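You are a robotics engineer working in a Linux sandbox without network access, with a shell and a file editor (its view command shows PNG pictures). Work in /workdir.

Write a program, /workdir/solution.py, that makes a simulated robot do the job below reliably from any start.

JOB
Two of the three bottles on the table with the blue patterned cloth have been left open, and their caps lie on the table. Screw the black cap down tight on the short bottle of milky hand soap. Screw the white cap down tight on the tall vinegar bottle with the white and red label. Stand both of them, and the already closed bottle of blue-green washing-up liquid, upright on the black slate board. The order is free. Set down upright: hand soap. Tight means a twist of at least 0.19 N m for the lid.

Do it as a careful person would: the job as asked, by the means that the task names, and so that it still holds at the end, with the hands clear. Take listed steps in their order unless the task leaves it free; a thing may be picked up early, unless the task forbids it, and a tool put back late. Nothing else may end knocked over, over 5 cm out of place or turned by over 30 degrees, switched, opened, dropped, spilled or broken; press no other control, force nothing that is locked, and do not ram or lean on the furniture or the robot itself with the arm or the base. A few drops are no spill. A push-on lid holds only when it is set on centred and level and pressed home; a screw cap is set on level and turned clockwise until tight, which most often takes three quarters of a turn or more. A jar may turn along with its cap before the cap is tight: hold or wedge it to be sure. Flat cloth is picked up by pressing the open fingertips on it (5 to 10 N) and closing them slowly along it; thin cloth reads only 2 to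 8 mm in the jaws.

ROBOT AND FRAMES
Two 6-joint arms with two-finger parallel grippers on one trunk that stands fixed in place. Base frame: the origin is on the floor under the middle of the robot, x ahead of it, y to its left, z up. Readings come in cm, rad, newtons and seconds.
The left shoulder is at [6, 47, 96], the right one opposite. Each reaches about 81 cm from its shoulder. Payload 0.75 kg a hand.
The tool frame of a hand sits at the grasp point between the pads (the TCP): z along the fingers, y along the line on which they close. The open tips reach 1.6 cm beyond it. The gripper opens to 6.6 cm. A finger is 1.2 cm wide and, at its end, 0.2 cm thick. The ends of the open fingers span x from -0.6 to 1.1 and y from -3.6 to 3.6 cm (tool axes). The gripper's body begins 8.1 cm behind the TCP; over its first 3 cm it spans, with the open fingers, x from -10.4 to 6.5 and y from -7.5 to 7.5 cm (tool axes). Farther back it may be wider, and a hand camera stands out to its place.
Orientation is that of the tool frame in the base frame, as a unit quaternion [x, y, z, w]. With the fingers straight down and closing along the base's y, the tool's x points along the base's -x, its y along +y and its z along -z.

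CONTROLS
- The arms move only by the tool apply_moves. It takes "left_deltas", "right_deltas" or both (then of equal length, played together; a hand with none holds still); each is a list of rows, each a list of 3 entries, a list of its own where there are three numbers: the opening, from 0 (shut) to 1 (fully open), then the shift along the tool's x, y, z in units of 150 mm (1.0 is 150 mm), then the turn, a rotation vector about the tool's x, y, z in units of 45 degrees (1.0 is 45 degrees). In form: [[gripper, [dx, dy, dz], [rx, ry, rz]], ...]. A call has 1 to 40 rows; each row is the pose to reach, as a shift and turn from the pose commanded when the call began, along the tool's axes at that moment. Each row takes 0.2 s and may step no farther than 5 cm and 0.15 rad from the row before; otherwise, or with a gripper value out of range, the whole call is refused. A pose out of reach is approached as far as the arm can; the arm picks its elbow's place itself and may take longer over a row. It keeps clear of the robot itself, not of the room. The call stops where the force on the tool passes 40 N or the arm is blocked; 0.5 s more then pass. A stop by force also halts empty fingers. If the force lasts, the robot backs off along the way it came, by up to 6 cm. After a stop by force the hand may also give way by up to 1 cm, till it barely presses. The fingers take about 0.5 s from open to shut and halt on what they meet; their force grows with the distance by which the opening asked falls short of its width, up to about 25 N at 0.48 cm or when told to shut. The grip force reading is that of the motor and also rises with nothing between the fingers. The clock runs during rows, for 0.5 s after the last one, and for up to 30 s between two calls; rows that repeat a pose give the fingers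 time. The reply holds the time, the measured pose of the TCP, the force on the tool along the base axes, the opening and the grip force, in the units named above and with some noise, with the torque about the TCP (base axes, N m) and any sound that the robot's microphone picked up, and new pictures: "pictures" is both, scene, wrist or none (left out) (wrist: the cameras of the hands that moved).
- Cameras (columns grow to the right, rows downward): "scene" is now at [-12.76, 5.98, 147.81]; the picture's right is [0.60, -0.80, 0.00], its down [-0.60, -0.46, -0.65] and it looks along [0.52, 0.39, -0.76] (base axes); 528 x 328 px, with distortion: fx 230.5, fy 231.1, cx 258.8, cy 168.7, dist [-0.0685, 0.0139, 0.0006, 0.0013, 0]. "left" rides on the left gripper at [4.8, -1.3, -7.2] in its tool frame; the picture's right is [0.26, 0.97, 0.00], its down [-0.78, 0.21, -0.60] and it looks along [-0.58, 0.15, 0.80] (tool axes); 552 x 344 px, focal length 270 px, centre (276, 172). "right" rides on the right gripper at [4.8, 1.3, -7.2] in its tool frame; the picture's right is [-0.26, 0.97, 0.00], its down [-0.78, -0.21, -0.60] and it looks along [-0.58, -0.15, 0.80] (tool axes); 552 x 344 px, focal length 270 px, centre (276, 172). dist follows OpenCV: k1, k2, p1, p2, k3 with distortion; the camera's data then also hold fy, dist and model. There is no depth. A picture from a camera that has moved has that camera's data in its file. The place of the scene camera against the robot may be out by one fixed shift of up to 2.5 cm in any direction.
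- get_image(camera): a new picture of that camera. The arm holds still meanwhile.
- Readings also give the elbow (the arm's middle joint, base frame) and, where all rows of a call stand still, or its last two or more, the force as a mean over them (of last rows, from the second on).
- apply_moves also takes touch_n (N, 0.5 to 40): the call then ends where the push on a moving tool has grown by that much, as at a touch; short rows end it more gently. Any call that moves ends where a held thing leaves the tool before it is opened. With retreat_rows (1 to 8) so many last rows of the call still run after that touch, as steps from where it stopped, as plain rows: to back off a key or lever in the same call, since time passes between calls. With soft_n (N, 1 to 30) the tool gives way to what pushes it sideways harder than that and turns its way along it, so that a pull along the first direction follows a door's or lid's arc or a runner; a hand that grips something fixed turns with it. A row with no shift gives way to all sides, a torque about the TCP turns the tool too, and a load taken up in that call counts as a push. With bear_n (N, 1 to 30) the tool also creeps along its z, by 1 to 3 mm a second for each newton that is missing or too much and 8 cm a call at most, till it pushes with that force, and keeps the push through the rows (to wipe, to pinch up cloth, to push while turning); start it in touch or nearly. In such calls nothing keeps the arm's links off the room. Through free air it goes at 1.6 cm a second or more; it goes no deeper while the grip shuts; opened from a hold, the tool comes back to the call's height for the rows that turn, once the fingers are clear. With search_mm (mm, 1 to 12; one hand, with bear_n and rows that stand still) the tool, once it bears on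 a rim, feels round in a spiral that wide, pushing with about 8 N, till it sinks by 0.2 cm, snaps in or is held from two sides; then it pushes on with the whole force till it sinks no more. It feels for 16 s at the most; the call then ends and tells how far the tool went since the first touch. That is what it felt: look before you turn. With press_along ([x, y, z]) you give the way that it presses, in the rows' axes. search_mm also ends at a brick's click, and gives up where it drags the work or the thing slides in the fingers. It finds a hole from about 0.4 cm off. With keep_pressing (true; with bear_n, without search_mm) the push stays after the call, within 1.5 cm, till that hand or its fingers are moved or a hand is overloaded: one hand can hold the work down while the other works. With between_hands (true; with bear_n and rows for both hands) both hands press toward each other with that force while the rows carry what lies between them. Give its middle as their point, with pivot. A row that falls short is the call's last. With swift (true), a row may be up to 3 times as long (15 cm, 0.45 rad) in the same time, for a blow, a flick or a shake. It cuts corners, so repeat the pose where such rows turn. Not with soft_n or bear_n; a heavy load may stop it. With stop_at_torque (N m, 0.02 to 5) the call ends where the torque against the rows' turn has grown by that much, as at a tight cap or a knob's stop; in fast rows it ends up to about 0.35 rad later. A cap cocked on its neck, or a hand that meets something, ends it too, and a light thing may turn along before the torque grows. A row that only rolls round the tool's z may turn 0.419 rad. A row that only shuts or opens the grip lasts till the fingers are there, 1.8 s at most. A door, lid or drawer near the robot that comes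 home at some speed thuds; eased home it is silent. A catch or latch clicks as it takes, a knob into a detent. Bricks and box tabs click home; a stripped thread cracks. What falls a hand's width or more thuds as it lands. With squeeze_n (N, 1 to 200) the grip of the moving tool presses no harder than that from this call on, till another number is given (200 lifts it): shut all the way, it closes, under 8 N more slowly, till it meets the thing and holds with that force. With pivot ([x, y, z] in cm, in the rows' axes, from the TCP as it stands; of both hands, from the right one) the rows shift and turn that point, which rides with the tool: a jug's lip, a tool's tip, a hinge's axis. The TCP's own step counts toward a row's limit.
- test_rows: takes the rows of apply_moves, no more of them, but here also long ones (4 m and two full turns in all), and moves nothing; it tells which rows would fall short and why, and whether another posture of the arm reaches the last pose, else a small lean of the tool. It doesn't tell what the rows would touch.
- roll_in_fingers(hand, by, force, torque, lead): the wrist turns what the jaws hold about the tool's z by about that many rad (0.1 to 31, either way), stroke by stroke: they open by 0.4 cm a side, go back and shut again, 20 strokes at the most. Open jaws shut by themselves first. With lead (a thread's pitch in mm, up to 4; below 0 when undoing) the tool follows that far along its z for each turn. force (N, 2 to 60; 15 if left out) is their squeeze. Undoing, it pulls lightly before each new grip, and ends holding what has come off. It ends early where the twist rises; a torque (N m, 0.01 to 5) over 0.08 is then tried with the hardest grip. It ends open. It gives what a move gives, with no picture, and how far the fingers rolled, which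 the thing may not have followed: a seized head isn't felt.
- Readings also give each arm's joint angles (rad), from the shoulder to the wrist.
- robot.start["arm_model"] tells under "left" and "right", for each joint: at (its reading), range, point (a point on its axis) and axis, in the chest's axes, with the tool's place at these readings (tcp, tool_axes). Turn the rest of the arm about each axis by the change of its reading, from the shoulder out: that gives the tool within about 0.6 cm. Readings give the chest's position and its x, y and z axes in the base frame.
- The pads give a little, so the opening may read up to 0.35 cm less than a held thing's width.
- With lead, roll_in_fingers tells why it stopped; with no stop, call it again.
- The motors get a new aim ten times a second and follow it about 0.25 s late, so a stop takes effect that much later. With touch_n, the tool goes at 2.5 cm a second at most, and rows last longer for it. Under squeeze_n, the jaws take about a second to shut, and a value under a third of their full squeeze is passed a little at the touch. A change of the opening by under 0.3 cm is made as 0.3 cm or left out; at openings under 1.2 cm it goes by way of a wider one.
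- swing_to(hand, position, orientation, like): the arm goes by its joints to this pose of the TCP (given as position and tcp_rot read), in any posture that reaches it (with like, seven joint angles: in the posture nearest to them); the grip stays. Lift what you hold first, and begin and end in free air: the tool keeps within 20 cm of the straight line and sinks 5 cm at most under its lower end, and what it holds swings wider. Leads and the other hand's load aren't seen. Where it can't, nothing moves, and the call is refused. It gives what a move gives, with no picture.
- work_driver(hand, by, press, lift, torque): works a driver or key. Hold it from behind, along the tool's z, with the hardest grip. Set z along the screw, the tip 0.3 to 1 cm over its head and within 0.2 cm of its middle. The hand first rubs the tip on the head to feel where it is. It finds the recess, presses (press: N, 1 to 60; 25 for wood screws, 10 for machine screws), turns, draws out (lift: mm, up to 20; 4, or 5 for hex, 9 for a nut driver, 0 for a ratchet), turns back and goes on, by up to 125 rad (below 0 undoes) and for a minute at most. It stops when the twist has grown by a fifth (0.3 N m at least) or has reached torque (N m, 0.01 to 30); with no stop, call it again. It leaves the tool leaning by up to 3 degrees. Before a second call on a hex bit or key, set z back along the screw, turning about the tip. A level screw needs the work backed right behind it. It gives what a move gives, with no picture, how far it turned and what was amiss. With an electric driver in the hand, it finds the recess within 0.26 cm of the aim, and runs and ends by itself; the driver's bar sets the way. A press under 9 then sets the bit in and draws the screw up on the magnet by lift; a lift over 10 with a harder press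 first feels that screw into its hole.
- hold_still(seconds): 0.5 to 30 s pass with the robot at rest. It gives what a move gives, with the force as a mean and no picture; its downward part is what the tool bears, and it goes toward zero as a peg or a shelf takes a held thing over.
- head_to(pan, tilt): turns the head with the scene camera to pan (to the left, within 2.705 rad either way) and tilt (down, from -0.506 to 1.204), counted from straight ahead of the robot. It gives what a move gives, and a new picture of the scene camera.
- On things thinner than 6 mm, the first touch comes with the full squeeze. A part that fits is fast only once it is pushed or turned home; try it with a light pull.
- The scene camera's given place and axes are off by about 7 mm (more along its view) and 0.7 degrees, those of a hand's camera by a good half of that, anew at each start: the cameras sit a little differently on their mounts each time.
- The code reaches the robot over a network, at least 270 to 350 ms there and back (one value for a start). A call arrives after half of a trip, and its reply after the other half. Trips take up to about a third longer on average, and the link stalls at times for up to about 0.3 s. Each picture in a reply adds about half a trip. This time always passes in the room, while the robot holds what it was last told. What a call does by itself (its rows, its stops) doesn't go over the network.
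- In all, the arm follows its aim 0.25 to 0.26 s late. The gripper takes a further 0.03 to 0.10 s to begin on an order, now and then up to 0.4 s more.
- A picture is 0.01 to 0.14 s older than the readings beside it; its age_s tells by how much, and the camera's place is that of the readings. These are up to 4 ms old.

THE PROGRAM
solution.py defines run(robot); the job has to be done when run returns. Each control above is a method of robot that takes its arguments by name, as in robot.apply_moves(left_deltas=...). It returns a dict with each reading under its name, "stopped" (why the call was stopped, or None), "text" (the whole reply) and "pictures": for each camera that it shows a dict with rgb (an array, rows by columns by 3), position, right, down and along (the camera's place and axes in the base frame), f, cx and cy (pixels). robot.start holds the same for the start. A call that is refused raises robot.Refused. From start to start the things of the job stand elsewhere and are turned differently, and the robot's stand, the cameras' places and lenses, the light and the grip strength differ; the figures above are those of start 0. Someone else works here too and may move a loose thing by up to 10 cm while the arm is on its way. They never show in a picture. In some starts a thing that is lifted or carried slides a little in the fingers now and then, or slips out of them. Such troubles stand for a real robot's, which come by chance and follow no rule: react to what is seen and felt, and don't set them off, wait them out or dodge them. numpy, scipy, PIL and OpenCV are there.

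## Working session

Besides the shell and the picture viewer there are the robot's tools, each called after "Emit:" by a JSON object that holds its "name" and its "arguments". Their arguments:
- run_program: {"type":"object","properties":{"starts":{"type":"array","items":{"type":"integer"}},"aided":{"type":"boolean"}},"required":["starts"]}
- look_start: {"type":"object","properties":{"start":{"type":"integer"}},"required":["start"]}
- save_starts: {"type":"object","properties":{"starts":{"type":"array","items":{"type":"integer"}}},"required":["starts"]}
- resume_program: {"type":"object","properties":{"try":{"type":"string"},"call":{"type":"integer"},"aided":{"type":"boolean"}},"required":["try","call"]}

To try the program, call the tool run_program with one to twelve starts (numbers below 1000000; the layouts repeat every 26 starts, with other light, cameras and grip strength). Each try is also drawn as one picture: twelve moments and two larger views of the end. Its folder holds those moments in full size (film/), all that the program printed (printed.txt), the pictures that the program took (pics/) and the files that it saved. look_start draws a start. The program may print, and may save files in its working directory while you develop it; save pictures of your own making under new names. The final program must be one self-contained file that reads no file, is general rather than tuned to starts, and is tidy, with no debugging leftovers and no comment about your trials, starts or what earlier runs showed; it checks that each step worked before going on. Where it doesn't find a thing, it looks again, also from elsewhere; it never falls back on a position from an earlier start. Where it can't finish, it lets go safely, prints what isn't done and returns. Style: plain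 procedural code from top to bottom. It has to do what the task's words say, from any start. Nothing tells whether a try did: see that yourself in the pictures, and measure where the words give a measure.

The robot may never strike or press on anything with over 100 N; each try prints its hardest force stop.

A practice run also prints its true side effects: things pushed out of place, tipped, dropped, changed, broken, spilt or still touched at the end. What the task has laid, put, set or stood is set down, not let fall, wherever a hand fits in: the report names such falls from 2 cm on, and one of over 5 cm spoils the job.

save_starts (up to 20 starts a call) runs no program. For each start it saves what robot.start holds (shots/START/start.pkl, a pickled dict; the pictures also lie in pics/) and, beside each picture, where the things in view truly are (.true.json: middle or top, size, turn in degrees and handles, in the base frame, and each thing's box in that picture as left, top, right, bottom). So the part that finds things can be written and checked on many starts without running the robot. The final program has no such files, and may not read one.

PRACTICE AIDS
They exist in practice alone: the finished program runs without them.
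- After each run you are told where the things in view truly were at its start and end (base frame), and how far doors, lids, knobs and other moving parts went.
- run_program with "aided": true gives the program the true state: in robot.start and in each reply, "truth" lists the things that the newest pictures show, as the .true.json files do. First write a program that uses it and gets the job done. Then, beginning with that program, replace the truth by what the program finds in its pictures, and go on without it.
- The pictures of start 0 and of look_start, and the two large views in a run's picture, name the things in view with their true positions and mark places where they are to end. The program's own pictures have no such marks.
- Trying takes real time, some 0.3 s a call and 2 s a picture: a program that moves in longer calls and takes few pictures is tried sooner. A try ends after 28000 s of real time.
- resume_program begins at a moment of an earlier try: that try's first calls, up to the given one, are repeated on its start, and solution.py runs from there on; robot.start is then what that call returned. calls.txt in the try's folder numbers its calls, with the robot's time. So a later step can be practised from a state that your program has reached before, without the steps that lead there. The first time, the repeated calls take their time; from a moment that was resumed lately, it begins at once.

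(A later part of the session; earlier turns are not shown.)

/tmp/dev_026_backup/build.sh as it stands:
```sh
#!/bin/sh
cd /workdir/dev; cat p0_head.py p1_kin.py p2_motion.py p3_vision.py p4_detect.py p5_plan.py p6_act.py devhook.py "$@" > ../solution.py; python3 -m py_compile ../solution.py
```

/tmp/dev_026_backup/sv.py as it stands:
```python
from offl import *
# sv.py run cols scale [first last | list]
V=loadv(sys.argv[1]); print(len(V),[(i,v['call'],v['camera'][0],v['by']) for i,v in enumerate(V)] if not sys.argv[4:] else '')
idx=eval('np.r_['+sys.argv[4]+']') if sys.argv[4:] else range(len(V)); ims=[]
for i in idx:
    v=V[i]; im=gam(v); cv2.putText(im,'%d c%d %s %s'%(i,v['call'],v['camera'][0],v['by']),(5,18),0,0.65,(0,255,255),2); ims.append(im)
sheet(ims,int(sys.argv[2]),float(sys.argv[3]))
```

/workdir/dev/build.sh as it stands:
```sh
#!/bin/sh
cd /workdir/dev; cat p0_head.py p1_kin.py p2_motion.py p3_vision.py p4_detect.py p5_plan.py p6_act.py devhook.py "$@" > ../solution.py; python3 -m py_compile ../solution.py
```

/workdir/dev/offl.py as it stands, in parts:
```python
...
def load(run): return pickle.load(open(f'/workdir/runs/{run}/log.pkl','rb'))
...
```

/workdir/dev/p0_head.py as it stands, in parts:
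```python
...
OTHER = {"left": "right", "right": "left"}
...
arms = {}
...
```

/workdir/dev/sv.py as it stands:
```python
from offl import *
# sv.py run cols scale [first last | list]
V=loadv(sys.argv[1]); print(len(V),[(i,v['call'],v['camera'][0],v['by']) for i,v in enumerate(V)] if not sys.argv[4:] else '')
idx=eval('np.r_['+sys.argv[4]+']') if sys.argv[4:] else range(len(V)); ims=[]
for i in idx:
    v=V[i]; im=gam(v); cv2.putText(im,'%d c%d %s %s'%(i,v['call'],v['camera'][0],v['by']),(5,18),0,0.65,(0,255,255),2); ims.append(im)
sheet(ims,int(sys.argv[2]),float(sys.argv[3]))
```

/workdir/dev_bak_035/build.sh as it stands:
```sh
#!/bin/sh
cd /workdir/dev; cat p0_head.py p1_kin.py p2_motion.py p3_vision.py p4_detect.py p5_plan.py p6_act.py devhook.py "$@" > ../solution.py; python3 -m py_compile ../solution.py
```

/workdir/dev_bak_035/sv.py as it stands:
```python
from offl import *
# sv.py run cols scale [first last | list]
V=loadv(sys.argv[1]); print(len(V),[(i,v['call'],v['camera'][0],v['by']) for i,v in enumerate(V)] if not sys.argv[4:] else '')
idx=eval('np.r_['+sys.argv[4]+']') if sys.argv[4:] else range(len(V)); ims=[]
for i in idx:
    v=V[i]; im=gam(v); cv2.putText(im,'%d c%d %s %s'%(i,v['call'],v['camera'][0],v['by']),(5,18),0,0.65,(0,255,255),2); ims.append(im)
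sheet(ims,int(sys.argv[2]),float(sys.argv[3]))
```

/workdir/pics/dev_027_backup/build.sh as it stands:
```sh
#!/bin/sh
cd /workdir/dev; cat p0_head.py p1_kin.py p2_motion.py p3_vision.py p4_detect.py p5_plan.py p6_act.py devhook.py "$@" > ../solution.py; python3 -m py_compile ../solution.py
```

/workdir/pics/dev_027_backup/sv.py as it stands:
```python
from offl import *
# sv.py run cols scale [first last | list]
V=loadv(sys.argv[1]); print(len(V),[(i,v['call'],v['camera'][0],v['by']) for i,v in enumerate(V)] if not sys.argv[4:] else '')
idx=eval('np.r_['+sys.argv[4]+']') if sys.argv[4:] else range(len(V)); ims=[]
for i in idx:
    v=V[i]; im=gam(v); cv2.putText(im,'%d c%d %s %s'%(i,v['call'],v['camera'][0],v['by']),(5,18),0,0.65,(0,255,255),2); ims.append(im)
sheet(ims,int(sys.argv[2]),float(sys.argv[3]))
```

Emit:
{"name": "run_program", "arguments": {"starts": [251332,957244,54078,930078,657693,191112,536777,197313,318181,146882,837222,51537]}}

```text
start 251332: the program ran to its end; ended at 627 s after 232 calls; force stops 0; side effects: none; picture: runs/037_start251332/film.png
truly, at the start (base frame, cm): washing-up liquid bottle middle [37.3, 7.3, 84.8], turned -84.0 degrees; slate board middle [59.0, 5.0, 75.8], turned 0.0 degrees; hand soap bottle middle [37.0, 19.0, 82.8], turned 0.0 degrees; vinegar cleaner bottle middle [32.8, -1.7, 88.3], turned 14.0 degrees; lid middle [37.3, 7.3, 94.2], turned -84.0 degrees; lid middle [27.0, 22.0, 75.7], turned 0.0 degrees; lid middle [27.0, -12.0, 75.7], turned 0.0 degrees
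truly, at the end (base frame, cm): washing-up liquid bottle middle [65.5, 4.2, 86.6], turned -75.0 degrees; slate board middle [59.0, 5.0, 75.8], turned 0.0 degrees; hand soap bottle middle [56.5, 5.6, 84.6], turned -11.0 degrees; vinegar cleaner bottle middle [46.7, 5.4, 90.1], turned 10.0 degrees
The black cap is tight: the twist reads 0.49 N m after 0.76 turns.
The white cap is tight: the twist reads 0.49 N m after 0.76 turns.
Done.

start 957244: the program ran to its end; ended at 657 s after 235 calls; force stops 0; side effects: none; picture: runs/037_start957244/film.png
truly, at the start (base frame, cm): washing-up liquid bottle middle [42.8, 6.1, 84.8], turned -108.0 degrees; slate board middle [64.0, 10.0, 75.8], turned 0.0 degrees; hand soap bottle middle [42.0, 24.0, 82.8], turned 0.0 degrees; vinegar cleaner bottle middle [42.0, -4.0, 88.3], turned 0.0 degrees; lid middle [42.8, 6.1, 94.2], turned -108.0 degrees; lid middle [32.0, 27.0, 75.7], turned 0.0 degrees
truly, at the end (base frame, cm): washing-up liquid bottle middle [69.8, 11.8, 86.6], turned -89.0 degrees; slate board middle [64.0, 10.0, 75.8], turned 0.0 degrees; hand soap bottle middle [62.0, 10.7, 84.6], turned -5.0 degrees; vinegar cleaner bottle middle [53.4, 10.9, 90.1], turned 31.0 degrees
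The black cap is tight: the twist reads 0.43 N m after 0.77 turns.
The white cap is tight: the twist reads 0.42 N m after 0.76 turns.
Done.

start 54078: the program ran to its end; ended at 644 s after 241 calls; force stops 0; side effects: none; picture: runs/037_start54078/film.png
truly, at the start (base frame, cm): washing-up liquid bottle middle [30.6, 6.4, 84.8], turned -15.0 degrees; slate board middle [59.0, 5.0, 75.8], turned 0.0 degrees; hand soap bottle middle [37.0, 19.0, 82.8], turned 0.0 degrees; vinegar cleaner bottle middle [28.6, -6.1, 88.3], turned 81.0 degrees; lid middle [30.6, 6.4, 94.2], turned -15.0 degrees; lid middle [27.0, -12.0, 75.7], turned 0.0 degrees; lid middle [27.0, 22.0, 75.7], turned 0.0 degrees
truly, at the end (base frame, cm): washing-up liquid bottle middle [66.7, 6.6, 86.6], turned 5.0 degrees; slate board middle [59.0, 5.0, 75.8], turned 0.0 degrees; hand soap bottle middle [56.5, 5.6, 84.6], turned 19.0 degrees; vinegar cleaner bottle middle [48.5, 5.2, 90.1], turned 74.0 degrees
The black cap is tight: the twist reads 0.40 N m after 0.78 turns.
The white cap is tight: the twist reads 0.35 N m after 0.80 turns.
Done.

start 930078: the program ran to its end; ended at 649 s after 237 calls; force stops 0; side effects: none; picture: runs/037_start930078/film.png
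truly, at the start (base frame, cm): washing-up liquid bottle middle [33.1, -16.2, 84.8], turned -87.0 degrees; slate board middle [63.4, -12.4, 75.8], turned 1.0 degrees; hand soap bottle middle [42.0, 4.0, 82.8], turned 0.0 degrees; vinegar cleaner bottle middle [42.0, -24.0, 88.3], turned 0.0 degrees; lid middle [33.1, -16.2, 94.2], turned -87.0 degrees; lid middle [32.0, -27.0, 75.7], turned 0.0 degrees
truly, at the end (base frame, cm): washing-up liquid bottle middle [71.0, -13.1, 86.6], turned -97.0 degrees; slate board middle [63.4, -12.4, 75.8], turned 1.0 degrees; hand soap bottle middle [62.0, -10.6, 84.6], turned -42.0 degrees; vinegar cleaner bottle middle [53.1, -11.7, 90.1], turned 1.0 degrees; lid middle [53.1, -11.7, 103.0], turned -100.0 degrees
The black cap is tight: the twist reads 0.55 N m after 0.75 turns.
The white cap is tight: the twist reads 0.45 N m after 0.75 turns.
Done.

start 657693: the program ran to its end; ended at 622 s after 233 calls; force stops 0; side effects: none; picture: runs/037_start657693/film.png
truly, at the start (base frame, cm): washing-up liquid bottle middle [37.2, 0.3, 84.8], turned 26.0 degrees; slate board middle [60.4, 1.7, 75.8], turned 175.0 degrees; hand soap bottle middle [37.0, 19.0, 82.8], turned 0.0 degrees; vinegar cleaner bottle middle [37.0, -9.0, 88.3], turned 0.0 degrees; lid middle [37.2, 0.3, 94.2], turned 26.0 degrees; lid middle [27.0, -12.0, 75.7], turned 0.0 degrees; lid middle [27.0, 22.0, 75.7], turned 0.0 degrees
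truly, at the end (base frame, cm): washing-up liquid bottle middle [64.0, 3.0, 86.6], turned 47.0 degrees; slate board middle [60.4, 1.7, 75.8], turned 175.0 degrees; hand soap bottle middle [56.8, 1.2, 84.6], turned 31.0 degrees; vinegar cleaner bottle middle [47.7, 2.2, 90.1], turned -8.0 degrees
The black cap is tight: the twist reads 0.48 N m after 0.75 turns.
The white cap is tight: the twist reads 0.44 N m after 0.78 turns.
Done.

start 191112: the program ran to its end; ended at 640 s after 238 calls; force stops 0; side effects: none; picture: runs/037_start191112/film.png
truly, at the start (base frame, cm): washing-up liquid bottle middle [42.0, -7.9, 84.8], turned -129.0 degrees; slate board middle [64.0, -10.0, 75.8], turned 0.0 degrees; hand soap bottle middle [42.0, 4.0, 82.8], turned 0.0 degrees; vinegar cleaner bottle middle [31.6, -18.1, 88.3], turned 143.0 degrees; lid middle [42.0, -7.9, 94.2], turned -129.0 degrees; lid middle [32.0, -27.0, 75.7], turned 0.0 degrees; lid middle [32.0, 7.0, 75.7], turned 0.0 degrees
truly, at the end (base frame, cm): washing-up liquid bottle middle [69.2, -11.0, 86.6], turned 172.0 degrees; slate board middle [64.0, -10.0, 75.8], turned 0.0 degrees; hand soap bottle middle [60.4, -9.7, 84.6], turned -33.0 degrees; vinegar cleaner bottle middle [51.3, -8.8, 90.1], turned 144.0 degrees
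The black cap is tight: the twist reads 0.50 N m after 0.80 turns.
The white cap is tight: the twist reads 0.48 N m after 0.80 turns.
Done.

start 536777: the program ran to its end; ended at 616 s after 222 calls; force stops 0; side effects: none; picture: runs/037_start536777/film.png
truly, at the start (base frame, cm): washing-up liquid bottle middle [28.1, 2.5, 84.8], turned -65.0 degrees; slate board middle [60.7, -2.9, 75.8], turned 171.0 degrees; hand soap bottle middle [42.0, 14.0, 82.8], turned 0.0 degrees; vinegar cleaner bottle middle [32.2, -7.1, 88.3], turned 53.0 degrees; lid middle [28.1, 2.5, 94.2], turned -65.0 degrees; lid middle [32.0, 17.0, 75.7], turned 0.0 degrees; lid middle [32.0, -17.0, 75.7], turned 0.0 degrees
truly, at the end (base frame, cm): washing-up liquid bottle middle [65.7, -3.0, 86.6], turned -55.0 degrees; slate board middle [60.7, -2.9, 75.8], turned 171.0 degrees; hand soap bottle middle [57.2, -1.2, 84.6], turned 0.0 degrees; vinegar cleaner bottle middle [48.9, -1.6, 90.1], turned 53.0 degrees
The black cap is tight: the twist reads 0.51 N m after 0.75 turns.
The white cap is tight: the twist reads 0.51 N m after 0.76 turns.
Done.

start 197313: the program ran to its end; ended at 1413 s after 449 calls; force stops 0; side effects: none; picture: runs/037_start197313/film.png
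truly, at the start (base frame, cm): washing-up liquid bottle middle [31.6, -19.3, 84.8], turned 130.0 degrees; slate board middle [68.8, -17.8, 75.8], turned 173.0 degrees; hand soap bottle middle [41.8, -14.3, 82.8], turned 171.0 degrees; vinegar cleaner bottle middle [45.0, -23.0, 88.3], turned 98.0 degrees; lid middle [31.6, -19.3, 94.2], turned 130.0 degrees; lid middle [37.0, -32.0, 75.7], turned 0.0 degrees
truly, at the end (base frame, cm): washing-up liquid bottle middle [72.4, -18.0, 86.6], turned 111.0 degrees; slate board middle [68.8, -17.8, 75.8], turned 173.0 degrees; hand soap bottle middle [29.8, 0.4, 82.8], turned -110.0 degrees; vinegar cleaner bottle middle [64.5, -15.8, 90.1], turned 87.0 degrees
Trouble: the hand soap is not where it was.
Trouble: the black cap has slipped out of the left hand.
The white cap is tight: the twist reads 0.44 N m after 0.76 turns.
Trouble: no bottle can be reached.
Trouble: the black cap is not where it was.
Trouble: no bottle can be reached.
Trouble: no bottle can be reached.
Trouble: no bottle can be reached.
Trouble: no bottle can be reached.
Not done: the hand soap is not capped tight; the hand soap does not stand on the slate.

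start 318181: the program ran to its end; ended at 594 s after 220 calls; force stops 0; side effects: none; picture: runs/037_start318181/film.png
truly, at the start (base frame, cm): washing-up liquid bottle middle [29.3, -3.6, 84.8], turned 49.0 degrees; slate board middle [59.0, 0.0, 75.8], turned 0.0 degrees; hand soap bottle middle [37.0, 14.0, 82.8], turned 0.0 degrees; vinegar cleaner bottle middle [37.0, -14.0, 88.3], turned 0.0 degrees; lid middle [29.3, -3.6, 94.2], turned 49.0 degrees; lid middle [27.0, -17.0, 75.7], turned 0.0 degrees; lid middle [27.0, 17.0, 75.7], turned 0.0 degrees
truly, at the end (base frame, cm): washing-up liquid bottle middle [62.4, 1.3, 86.6], turned 88.0 degrees; slate board middle [59.0, 0.0, 75.8], turned 0.0 degrees; hand soap bottle middle [54.1, 0.5, 84.6], turned 21.0 degrees; vinegar cleaner bottle middle [46.3, -1.9, 90.1], turned 0.0 degrees
The black cap is tight: the twist reads 0.58 N m after 0.75 turns.
The white cap is tight: the twist reads 0.45 N m after 0.76 turns.
Done.

start 146882: the program ran to its end; ended at 621 s after 243 calls; force stops 0; side effects: none; picture: runs/037_start146882/film.png
truly, at the start (base frame, cm): washing-up liquid bottle middle [39.2, 15.2, 84.8], turned -70.0 degrees; slate board middle [63.8, 12.6, 75.8], turned -174.0 degrees; hand soap bottle middle [37.0, 29.0, 82.8], turned 0.0 degrees; vinegar cleaner bottle middle [28.9, 3.4, 88.3], turned -179.0 degrees; lid middle [39.2, 15.2, 94.2], turned -70.0 degrees; lid middle [27.0, 32.0, 75.7], turned 0.0 degrees
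truly, at the end (base frame, cm): washing-up liquid bottle middle [71.1, 13.7, 86.6], turned -60.0 degrees; slate board middle [63.8, 12.6, 75.8], turned -174.0 degrees; hand soap bottle middle [61.1, 12.4, 84.6], turned 12.0 degrees; vinegar cleaner bottle middle [52.4, 12.4, 90.1], turned 177.0 degrees; lid middle [52.4, 12.4, 103.0], turned 167.0 degrees
The black cap is tight: the twist reads 0.53 N m after 0.78 turns.
The white cap is tight: the twist reads 0.35 N m after 0.80 turns.
Done.

start 837222: the program ran to its end; ended at 645 s after 238 calls; force stops 0; side effects: none; picture: runs/037_start837222/film.png
truly, at the start (base frame, cm): washing-up liquid bottle middle [32.2, 13.6, 84.8], turned 175.0 degrees; slate board middle [64.0, 10.0, 75.8], turned 0.0 degrees; hand soap bottle middle [42.0, 24.0, 82.8], turned 0.0 degrees; vinegar cleaner bottle middle [34.4, -0.7, 88.3], turned 15.0 degrees; lid middle [32.2, 13.6, 94.2], turned 175.0 degrees; lid middle [32.0, -7.0, 75.7], turned 0.0 degrees; lid middle [32.0, 27.0, 75.7], turned 0.0 degrees
truly, at the end (base frame, cm): washing-up liquid bottle middle [69.5, 10.9, 86.6], turned -156.0 degrees; slate board middle [64.0, 10.0, 75.8], turned 0.0 degrees; hand soap bottle middle [60.4, 9.5, 84.6], turned 23.0 degrees; vinegar cleaner bottle middle [52.6, 10.7, 90.1], turned 20.0 degrees; lid middle [52.6, 10.7, 103.0], turned -22.0 degrees
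The black cap is tight: the twist reads 0.43 N m after 0.78 turns.
The white cap is tight: the twist reads 0.50 N m after 0.81 turns.
Done.

start 51537: the program ran to its end; ended at 588 s after 223 calls; force stops 0; side effects: none; picture: runs/037_start51537/film.png
truly, at the start (base frame, cm): washing-up liquid bottle middle [30.9, -5.0, 84.8], turned 122.0 degrees; slate board middle [62.3, -5.2, 75.8], turned -179.0 degrees; hand soap bottle middle [42.0, 14.0, 82.8], turned 0.0 degrees; vinegar cleaner bottle middle [40.3, -6.9, 88.3], turned -78.0 degrees; lid middle [30.9, -5.0, 94.2], turned 122.0 degrees; lid middle [32.0, -17.0, 75.7], turned 0.0 degrees; lid middle [32.0, 17.0, 75.7], turned 0.0 degrees
truly, at the end (base frame, cm): washing-up liquid bottle middle [66.5, -4.6, 86.6], turned 104.0 degrees; slate board middle [62.3, -5.2, 75.8], turned -179.0 degrees; hand soap bottle middle [58.9, -2.7, 84.6], turned 9.0 degrees; vinegar cleaner bottle middle [50.9, -5.7, 90.1], turned -86.0 degrees
The black cap is tight: the twist reads 0.47 N m after 0.76 turns.
The white cap is tight: the twist reads 0.49 N m after 0.80 turns.
Done.
```

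```bash
cd /workdir; ls runs/037_start197313 runs/037_start197313/film; ls runs/037_start197313/pics | wc -l; ls runs/037_start197313/pics | grep png | tr '\n' ' '; cat runs/037_start197313/printed.txt; sed -n 1,5p runs/037_start197313/calls.txt; ls runs | grep -E "start(25|51|77)$"
```

```text
runs/037_start197313:
calls.txt
film
film.png
pics
printed.txt
solution.py

runs/037_start197313/film:
00_0s.png
01_42s.png
02_81s.png
03_154s.png
04_215s.png
05_308s.png
06_439s.png
07_627s.png
08_884s.png
09_1056s.png
10_1237s.png
11_1413s.png
270
000_left.png 000_right.png 000_scene.png 003_scene.png 006_left.png 008_left.png 011_left.png 014_left.png 018_left.png 021_left.png 023_left.png 029_right.png 031_right.png 034_right.png 038_right.png 043_right.png 046_right.png 048_right.png 053_right.png 055_right.png 074_right.png 079_right.png 081_right.png 096_right.png 100_left.png 112_right.png 122_left.png 124_left.png 126_left.png 129_left.png 132_left.png 135_left.png 137_left.png 145_left.png 147_left.png 149_left.png 152_left.png 154_left.png 156_left.png 158_left.png 162_right.png 164_right.png 166_right.png 170_right.png 172_right.png 174_right.png 176_right.png 181_right.png 183_right.png 196_right.png 199_right.png 211_left.png 213_left.png 217_right.png 229_right.png 237_right.png 256_right.png 258_right.png 271_right.png 276_left.png 278_left.png 290_left.png 295_left.png 297_left.png 299_left.png 302_left.png 305_left.png 307_left.png 310_right.png 312_right.png 315_right.png 317_right.png 320_right.png 322_right.png 324_right.png 328_left.png 330_left.png 341_left.png 344_left.png 352_left.png 354_left.png 356_left.png 359_left.png 361_left.png 363_left.png 367_right.png 369_right.png 371_right.png 374_right.png 376_right.png 378_right.png 380_right.png 384_left.png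 386_left.png 397_left.png 403_left.png 406_left.png 408_left.png 410_left.png 412_left.png 414_left.png 416_left.png 420_right.png 422_right.png 425_right.png 427_right.png 429_right.png 431_right.png 433_right.png 439_left.png 441_left.png 443_left.png 445_left.png 448_left.png 450_left.png 453_right.png 455_right.png 457_right.png 460_right.png 463_right.png 465_right.png 467_right.png 472_left.png 475_left.png 477_left.png 480_left.png 482_left.png 484_left.png 487_right.png 489_right.png 491_right.png 493_right.png 497_right.png 499_right.png 501_right.png Trouble: the hand soap is not where it was.
Trouble: the black cap has slipped out of the left hand.
The white cap is tight: the twist reads 0.44 N m after 0.76 turns.
Trouble: no bottle can be reached.
Trouble: the black cap is not where it was.
Trouble: no bottle can be reached.
Trouble: no bottle can be reached.
Trouble: no bottle can be reached.
Trouble: no bottle can be reached.
Not done: the hand soap is not capped tight; the hand soap does not stand on the slate.
1 1.7 s apply_moves
2 4.1 s apply_moves
3 5.7 s head_to
4 13.0 s apply_moves
5 14.0 s apply_moves
009_start25
032_start51
```

View /workdir/runs/037_start197313/film.png

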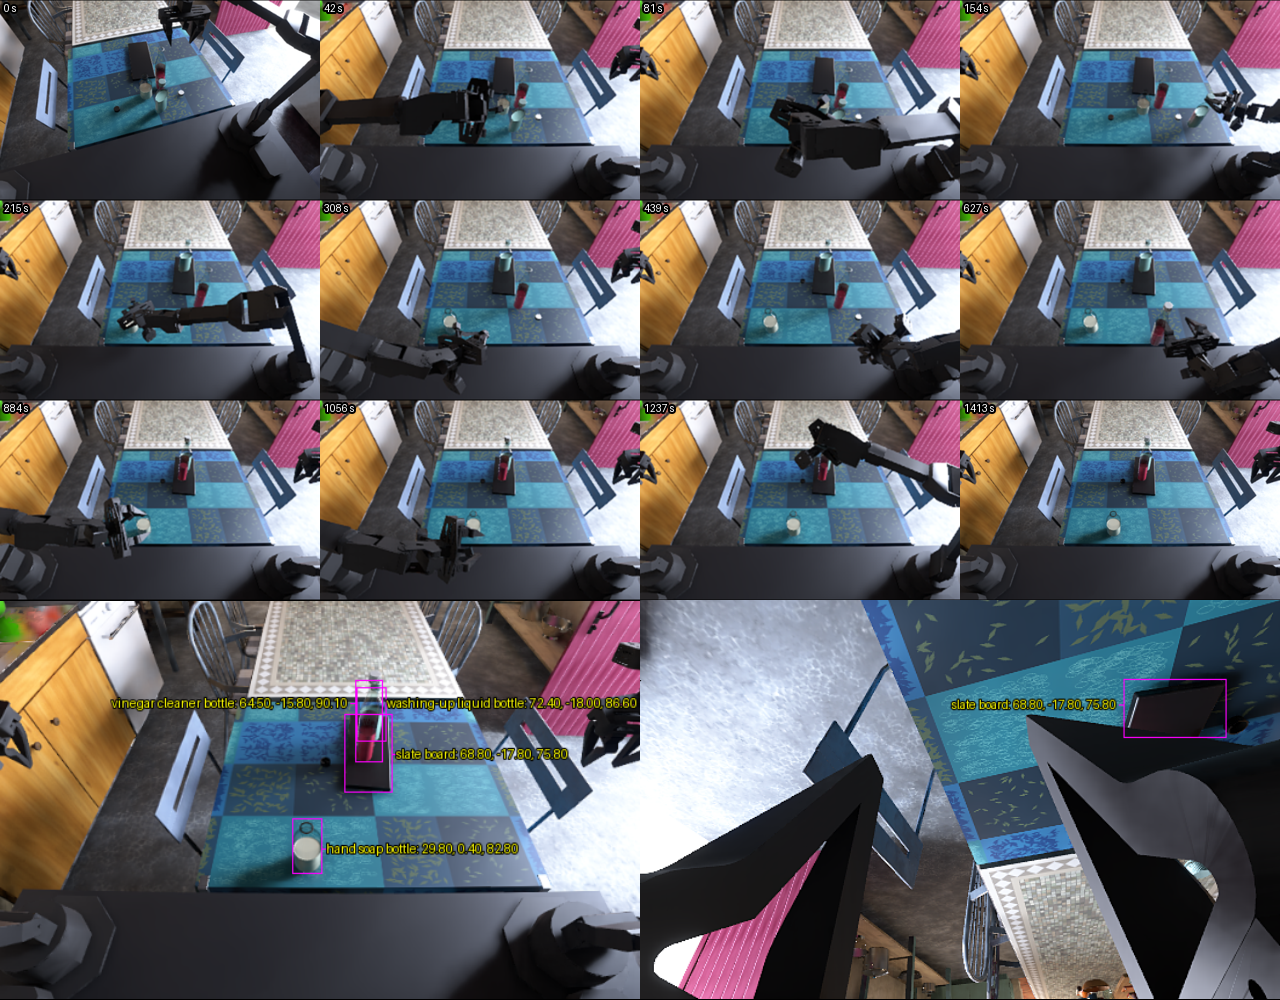

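```bash
cd /workdir/runs/037_start197313; python3 - <<'EOF'
import cv2,numpy as np,json
names='079_right 081_right 096_right 100_left 112_right 122_left 124_left 126_left 129_left 132_left 135_left 137_left'.split()
ims=[]
for n in names:
    im=cv2.imread(f'pics/{n}.png'); im=(255*(im/255.)**0.75).astype(np.uint8); cv2.putText(im,n,(5,20),0,0.7,(0,255,255),2); ims.append(cv2.resize(im,None,fx=0.85,fy=0.85))
    j=json.load(open(f'pics/{n}.json')); print(n,j.get('position'),j.get('along'))
cv2.imwrite('/workdir/pics/t.png',np.vstack([np.hstack(ims[i:i+3]) for i in range(0,12,3)]))
EOF
sed -n 60,125p calls.txt | tr '\n' ';'; ls pics | grep -E "^11[0-9]|^10"
```

```text
079_right [34.17, -11.18, 103.1] [0.2893, -0.1161, -0.9502]
081_right [36.54, -12.4, 101.47] [0.3099, -0.0818, -0.9472]
096_right [26.28, 4.01, 102.98] [0.1687, 0.2395, -0.9562]
100_left [33.04, 4.72, 89.55] [0.5167, -0.1847, -0.8361]
112_right [33.33, -0.81, 94.1] [-0.1454, 0.4883, -0.8604]
122_left [14.66, 17.06, 115.76] [0.1744, -0.191, -0.966]
124_left [43.74, 8.8, 124.28] [0.1516, -0.3995, -0.9041]
126_left [-0.01, 26.24, 118.35] [0.4923, 0.0099, -0.8704]
129_left [13.07, 3.77, 109.17] [0.0763, -0.5706, -0.8177]
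132_left [32.69, 3.86, 118.41] [0.0647, -0.2751, -0.9593]
135_left [33.23, 8.74, 118.24] [0.2781, -0.0239, -0.9603]
137_left [16.97, -7.05, 120.22] [0.608, 0.0933, -0.7885]
60 196.1 s apply_moves;61 198.6 s apply_moves;62 200.2 s apply_moves;63 201.8 s apply_moves;64 203.1 s apply_moves;65 206.1 s apply_moves;66 208.7 s apply_moves;67 210.6 s apply_moves;68 211.8 s apply_moves;69 213.1 s apply_moves;70 215.5 s apply_moves;71 216.9 s apply_moves;72 219.6 s apply_moves;73 220.6 s apply_moves;74 228.7 s apply_moves;75 238.0 s apply_moves;76 239.0 s apply_moves;77 241.1 s apply_moves;78 242.6 s apply_moves;79 244.0 s apply_moves;80 245.2 s apply_moves;81 246.5 s apply_moves;82 248.1 s apply_moves;83 249.7 s apply_moves;84 256.6 s apply_moves;85 262.6 s apply_moves;86 263.6 s apply_moves;87 266.3 s apply_moves;88 267.5 s apply_moves;89 270.1 s apply_moves;90 273.2 s apply_moves;91 277.7 s apply_moves;92 282.5 s apply_moves;93 291.3 s apply_moves;94 292.3 s apply_moves;95 295.5 s apply_moves;96 296.5 s apply_moves;97 301.5 s apply_moves;98 302.5 s apply_moves;99 307.7 s apply_moves;100 308.7 s apply_moves;101 317.9 s apply_moves;102 320.5 s apply_moves;103 321.5 s apply_moves;104 324.2 s apply_moves;105 325.2 s apply_moves;106 327.9 s apply_moves;107 328.9 s apply_moves;108 331.7 s apply_moves;109 333.1 s apply_moves;110 334.7 s apply_moves;111 338.4 s apply_moves;112 347.4 s apply_moves;113 349.4 s apply_moves;114 350.5 s apply_moves;115 357.2 s apply_moves;116 358.3 s apply_moves;117 362.7 s apply_moves;118 363.7 s apply_moves;119 367.5 s apply_moves;120 368.6 s apply_moves;121 374.8 s apply_moves;122 375.8 s apply_moves;123 381.4 s apply_moves;124 382.4 s apply_moves;125 385.8 s apply_moves;100_left.json
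100_left.png
112_right.json
112_right.png
```

View /workdir/pics/t.png

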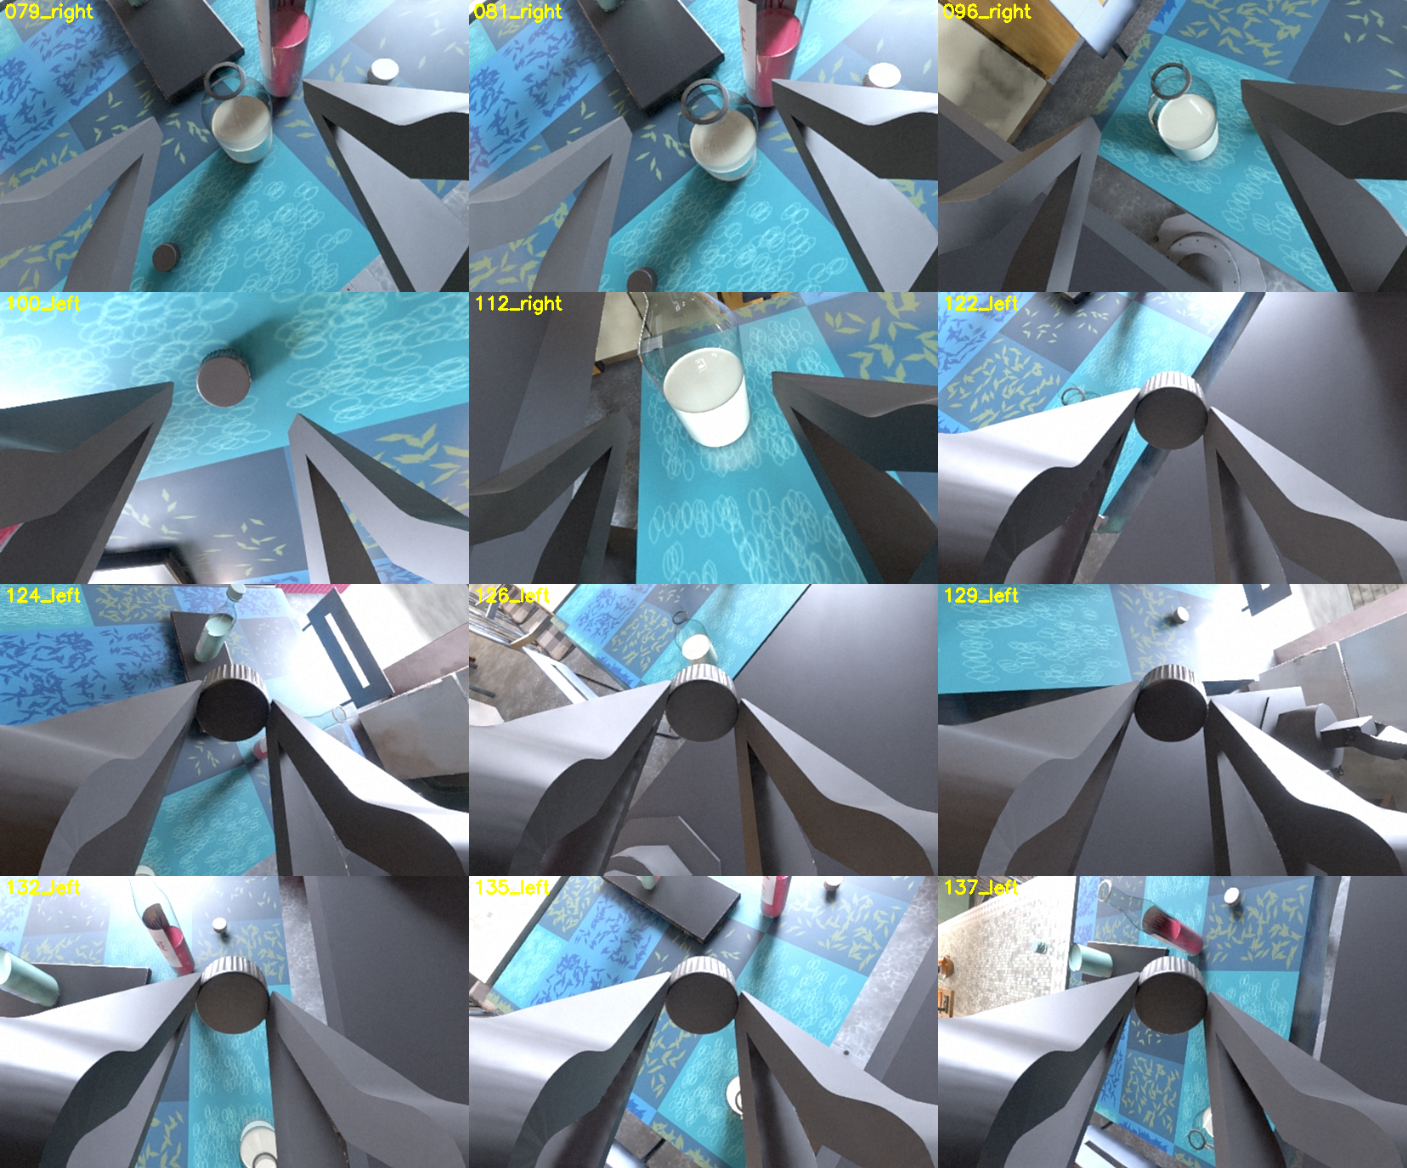

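```bash
cd /workdir/runs/037_start197313; cat pics/112_right.json; echo; sed -n 76,87p calls.txt; cat /workdir/dev/t_conf.py
```

```text
{"position": [33.33, -0.81, 94.1], "right": [0.9789, -0.0551, -0.1968], "down": [-0.1435, -0.871, -0.47], "along": [-0.1454, 0.4883, -0.8604], "f": 269.6, "cx": 276.0, "cy": 172.0, "age_s": 0.096}
76 239.0 s apply_moves
77 241.1 s apply_moves
78 242.6 s apply_moves
79 244.0 s apply_moves
80 245.2 s apply_moves
81 246.5 s apply_moves
82 248.1 s apply_moves
83 249.7 s apply_moves
84 256.6 s apply_moves
85 262.6 s apply_moves
86 263.6 s apply_moves
87 266.3 s apply_moves
exec(open("/workdir/dev/offl.py").read())
import io,contextlib
N=[]
def note(*a): N.append(a)
runs=sorted(os.path.basename(p) for p in glob.glob('/workdir/runs/'+sys.argv[1]))
R=[]
for run in runs[int(sys.argv[2])::2]:
    V=loadv(run)
    txt=open(f'/workdir/runs/{run}/printed.txt').read()
    import re
    for v in V:
        if not v['by'].endswith('/confirm'): continue
        name=re.search(r'\[%d \d+s\] confirm ([a-z -]+?) \['%v['call'],txt).group(1)
        things.clear(); things.update(v['things']); state.update(capped=v['capped'],slate=v['slate'],doubted={})
        take_view=lambda h:v
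        try: confirm(name,v['camera']); ok=True
        except RuntimeError: ok=False
        a=N[-1]; R.append((a[3]/a[6],a[3],run,v['call'],name,a[4],a[2],a[5],ok))
for r in sorted(R,key=lambda r:r[0])[:5]+sorted(R,key=lambda r:r[1])[:5]: print('%.2f %.2f'%r[:2],*r[2:])
print(len(R))
```

```bash
cd /workdir/dev; cat > x_once.py <<'EOF'
ATTEMPTS=1
def give_up(): pass
_confirm=confirm
def confirm(name,hand):
    r=_confirm(name,hand)
    if arms[OTHER[hand]]['load']: raise RuntimeError('enough')
    return r
EOF
./build.sh x_once.py
```

```text
(no output)
```

Emit:
{"name": "run_program", "arguments": {"starts": [197313], "aided": true}}

```text
start 197313: the program ran to its end; ended at 267 s after 86 calls; force stops 0; side effects: hand soap/cap is still touched; picture: runs/038_start197313/film.png
truly, at the start (base frame, cm): washing-up liquid bottle middle [31.6, -19.3, 84.8], turned 130.0 degrees; slate board middle [68.8, -17.8, 75.8], turned 173.0 degrees; hand soap bottle middle [41.8, -14.3, 82.8], turned 171.0 degrees; vinegar cleaner bottle middle [45.0, -23.0, 88.3], turned 98.0 degrees; lid middle [31.6, -19.3, 94.2], turned 130.0 degrees; lid middle [37.0, -32.0, 75.7], turned 0.0 degrees
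truly, at the end (base frame, cm): washing-up liquid bottle middle [72.4, -18.0, 86.6], turned 110.0 degrees; slate board middle [68.8, -17.8, 75.8], turned 173.0 degrees; hand soap bottle middle [31.2, 11.2, 82.8], turned -118.0 degrees; vinegar cleaner bottle middle [45.0, -23.0, 88.3], turned 98.0 degrees; lid middle [30.8, 12.6, 95.1], turned 139.0 degrees; lid middle [37.0, -32.0, 75.7], turned 0.0 degrees
 tilt 1 yaw 130.0
[48 166s] carry washing-up liquid 2.58 [ 0.17 -0.07 -0.29]  true [64.8, -22.5, 88.4] tilt 1 yaw 128.0
[49 168s] carry washing-up liquid 2.58 [-0.03  0.14 -0.19]  true [72.1, -17.7, 88.5] tilt 1 yaw 110.0
[51 171s]   descended [0.06 0.04 0.15] 
[52 173s] down washing-up liquid [ 0.19 -0.1   0.14] 2.58  true [72.4, -17.9, 86.6] tilt 0 yaw 111.0
[55 178s] confirm washing-up liquid [ 0.2  -0.22 -0.  ] 0.58 2 [ 0.19 -0.22 -0.  ] 0.63  true [72.4, -18.0, 86.6] tilt 0 yaw 110.0
== checkpoint 55 step
[56 185s] work cost hand soap inf 22.43  true [41.8, -14.3, 82.8] tilt 0 yaw 171.0
[56 185s] move hand soap right 0.65 [ 42.77 -14.37  -0.52] [32.27 11.13  0.7 ] 22.43  true [41.8, -14.3, 82.8] tilt 0 yaw 171.0
[58 197s] confirm hand soap [-0.02  0.01  0.  ] 0.96 1 [-0.02  0.01  0.  ] 0.96  true [41.8, -14.3, 82.8] tilt 0 yaw 171.0
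[60 200s] confirm hand soap [-0.01  0.02  0.  ] 0.97 1 [-0.01  0.02  0.  ] 0.97  true [41.8, -14.3, 82.8] tilt 0 yaw 171.0
[62 204s] gripped hand soap 2.24 [ 0.02  0.06 14.25]  true [41.8, -14.3, 82.8] tilt 0 yaw 171.0
[65 210s] carry hand soap 2.24 [ 0.07 -0.22  0.2 ]  true [31.5, -4.1, 84.4] tilt 1 yaw -149.0
[66 212s] carry hand soap 2.24 [ 0.06 -0.03  0.26]  true [28.4, 6.6, 84.5] tilt 0 yaw -139.0
[67 214s] carry hand soap 2.24 [0.01 0.1  0.02]  true [31.3, 11.1, 84.2] tilt 1 yaw -119.0
[69 217s]   descended [0.01 0.03 0.21] 
[70 219s] down hand soap [ 0.01  0.1  -0.04] 2.24  true [31.3, 11.2, 82.8] tilt 1 yaw -118.0
[73 224s] confirm hand soap [-0.1 -0.1  0. ] 0.40 1 [-0.1 -0.1  0. ] 0.40  true [31.2, 11.2, 82.8] tilt 0 yaw -118.0
== checkpoint 73 step
[74 232s] work cost hand soap 10.88 11.71  true [31.2, 11.2, 82.8] tilt 0 yaw -118.0
[74 232s] cap hand soap left  true [31.2, 11.2, 82.8] tilt 0 yaw -118.0
[76 242s] confirm black cap [0.05 0.05 0.  ] 1.00 1 [0.05 0.05 0.  ] 1.00 
[81 250s]   descended [ 0.14 -0.19  0.27] 
[82 251s] gripped black cap 2.86 [ 0.13 -0.18  2.02] 
[86 267s] confirm hand soap [ 0.55 -0.63 -0.  ] 0.00 1 [ 3.08 -4.02  0.  ] 0.78  true [31.2, 11.2, 82.8] tilt 0 yaw -118.0
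Trouble: the hand soap is not where it was.
[86 267s] trouble washi [72.4, -18.0, 86.6] t0; slate [68.8, -17.8, 75.8] t0; hand  [31.2, 11.2, 82.8] t0; vineg [45.0, -23.0, 88.3] t0; lid [30.8, 12.6, 95.1] t1; lid [37.0, -32.0, 75.7] t0 
Not done: the hand soap is not capped tight; the vinegar is not capped tight; the hand soap does not stand on the slate; the vinegar does not stand on the slate.
real 399 [(63, 320), (23, 36)]
```

```bash
cd /workdir; head -14 runs/038_start197313/printed.txt | cut -c1-200; grep -h "found hand" runs/032_start51/printed.txt; grep -h "found hand" runs/0{27,28,32,34,35}_*/printed.txt | sed 's/.*\] \([0-9.]*\) -\?[0-9.]* .*/\1/' | sort -n | head -30 | tr '\n' ' '; cd dev; python3 sv.py 038_start197313 4 0.68 0:14
```

```text
[36 106s] shared [ 375 1944 1852 1455 2234 2448 2147 1567 2386 1733 2547 1900 1137  291] 
[36 106s] calibrated True -12.00 75.04 
[36 106s] slate [ 68.  -16.5] -6.00 0.34 
[36 106s] found hand soap [ 42.77 -14.37  75.04] 0.19 -12.02  true [41.8, -14.3, 82.8] tilt 0 yaw 171.0
[36 106s] found vinegar [ 45.94 -22.98  75.04] 0.49 -7.26  true [45.0, -23.0, 88.3] tilt 0 yaw 98.0
[36 106s] found washing-up liquid [ 32.52 -19.45  75.04] 0.39 -22.28  true [31.6, -19.3, 84.8] tilt 0 yaw 130.0
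[36 106s] found black cap [ 37.93 -32.    75.04] 0.76 -13.56 
[36 106s] found white cap [37.76  1.96 75.04] 0.53 -17.00 
[36 106s] caps [('black cap', array([37.76,  1.96, 75.04]), np.float32(3.9050682)), ('white cap', array([ 37.93, -32.  ,  75.04]), np.float32(5.5632668))] 
== checkpoint 36 located
[36 106s] move washing-up liquid right 0.30 [ 32.52 -19.45   1.05] [ 73.02 -17.95   0.7 ] 76.20  true [31.6, -19.3, 84.8] tilt 0 yaw 130.0
[38 142s] confirm washing-up liquid [0.1 0.  0. ] 0.53 2 [0.1 0.  0. ] 0.53  true [31.6, -19.3, 84.8] tilt 0 yaw 130.0
[40 146s] confirm washing-up liquid [0.1 0.  0. ] 0.48 2 [0.1 0.  0. ] 0.48  true [31.6, -19.3, 84.8] tilt 0 yaw 130.0
[42 150s] gripped washing-up liquid 2.58 [ 0.1   0.02 18.41]  true [31.7, -19.3, 84.8] tilt 0 yaw 130.0
[35 94s] found hand soap [ 42.68 -14.25  75.03] 0.34 -13.65 
[240 636s] found hand soap [ 65.44 -17.32  76.83] 0.39 2.46 
0.07 0.07 0.11 0.14 0.14 0.19 0.20 0.22 0.32 0.34 0.38 0.39 0.39 0.40 0.40 0.41 0.42 0.43 0.43 0.44 0.44 0.44 0.45 0.45 0.45 0.45 0.46 0.46 0.46 0.46 22 
```

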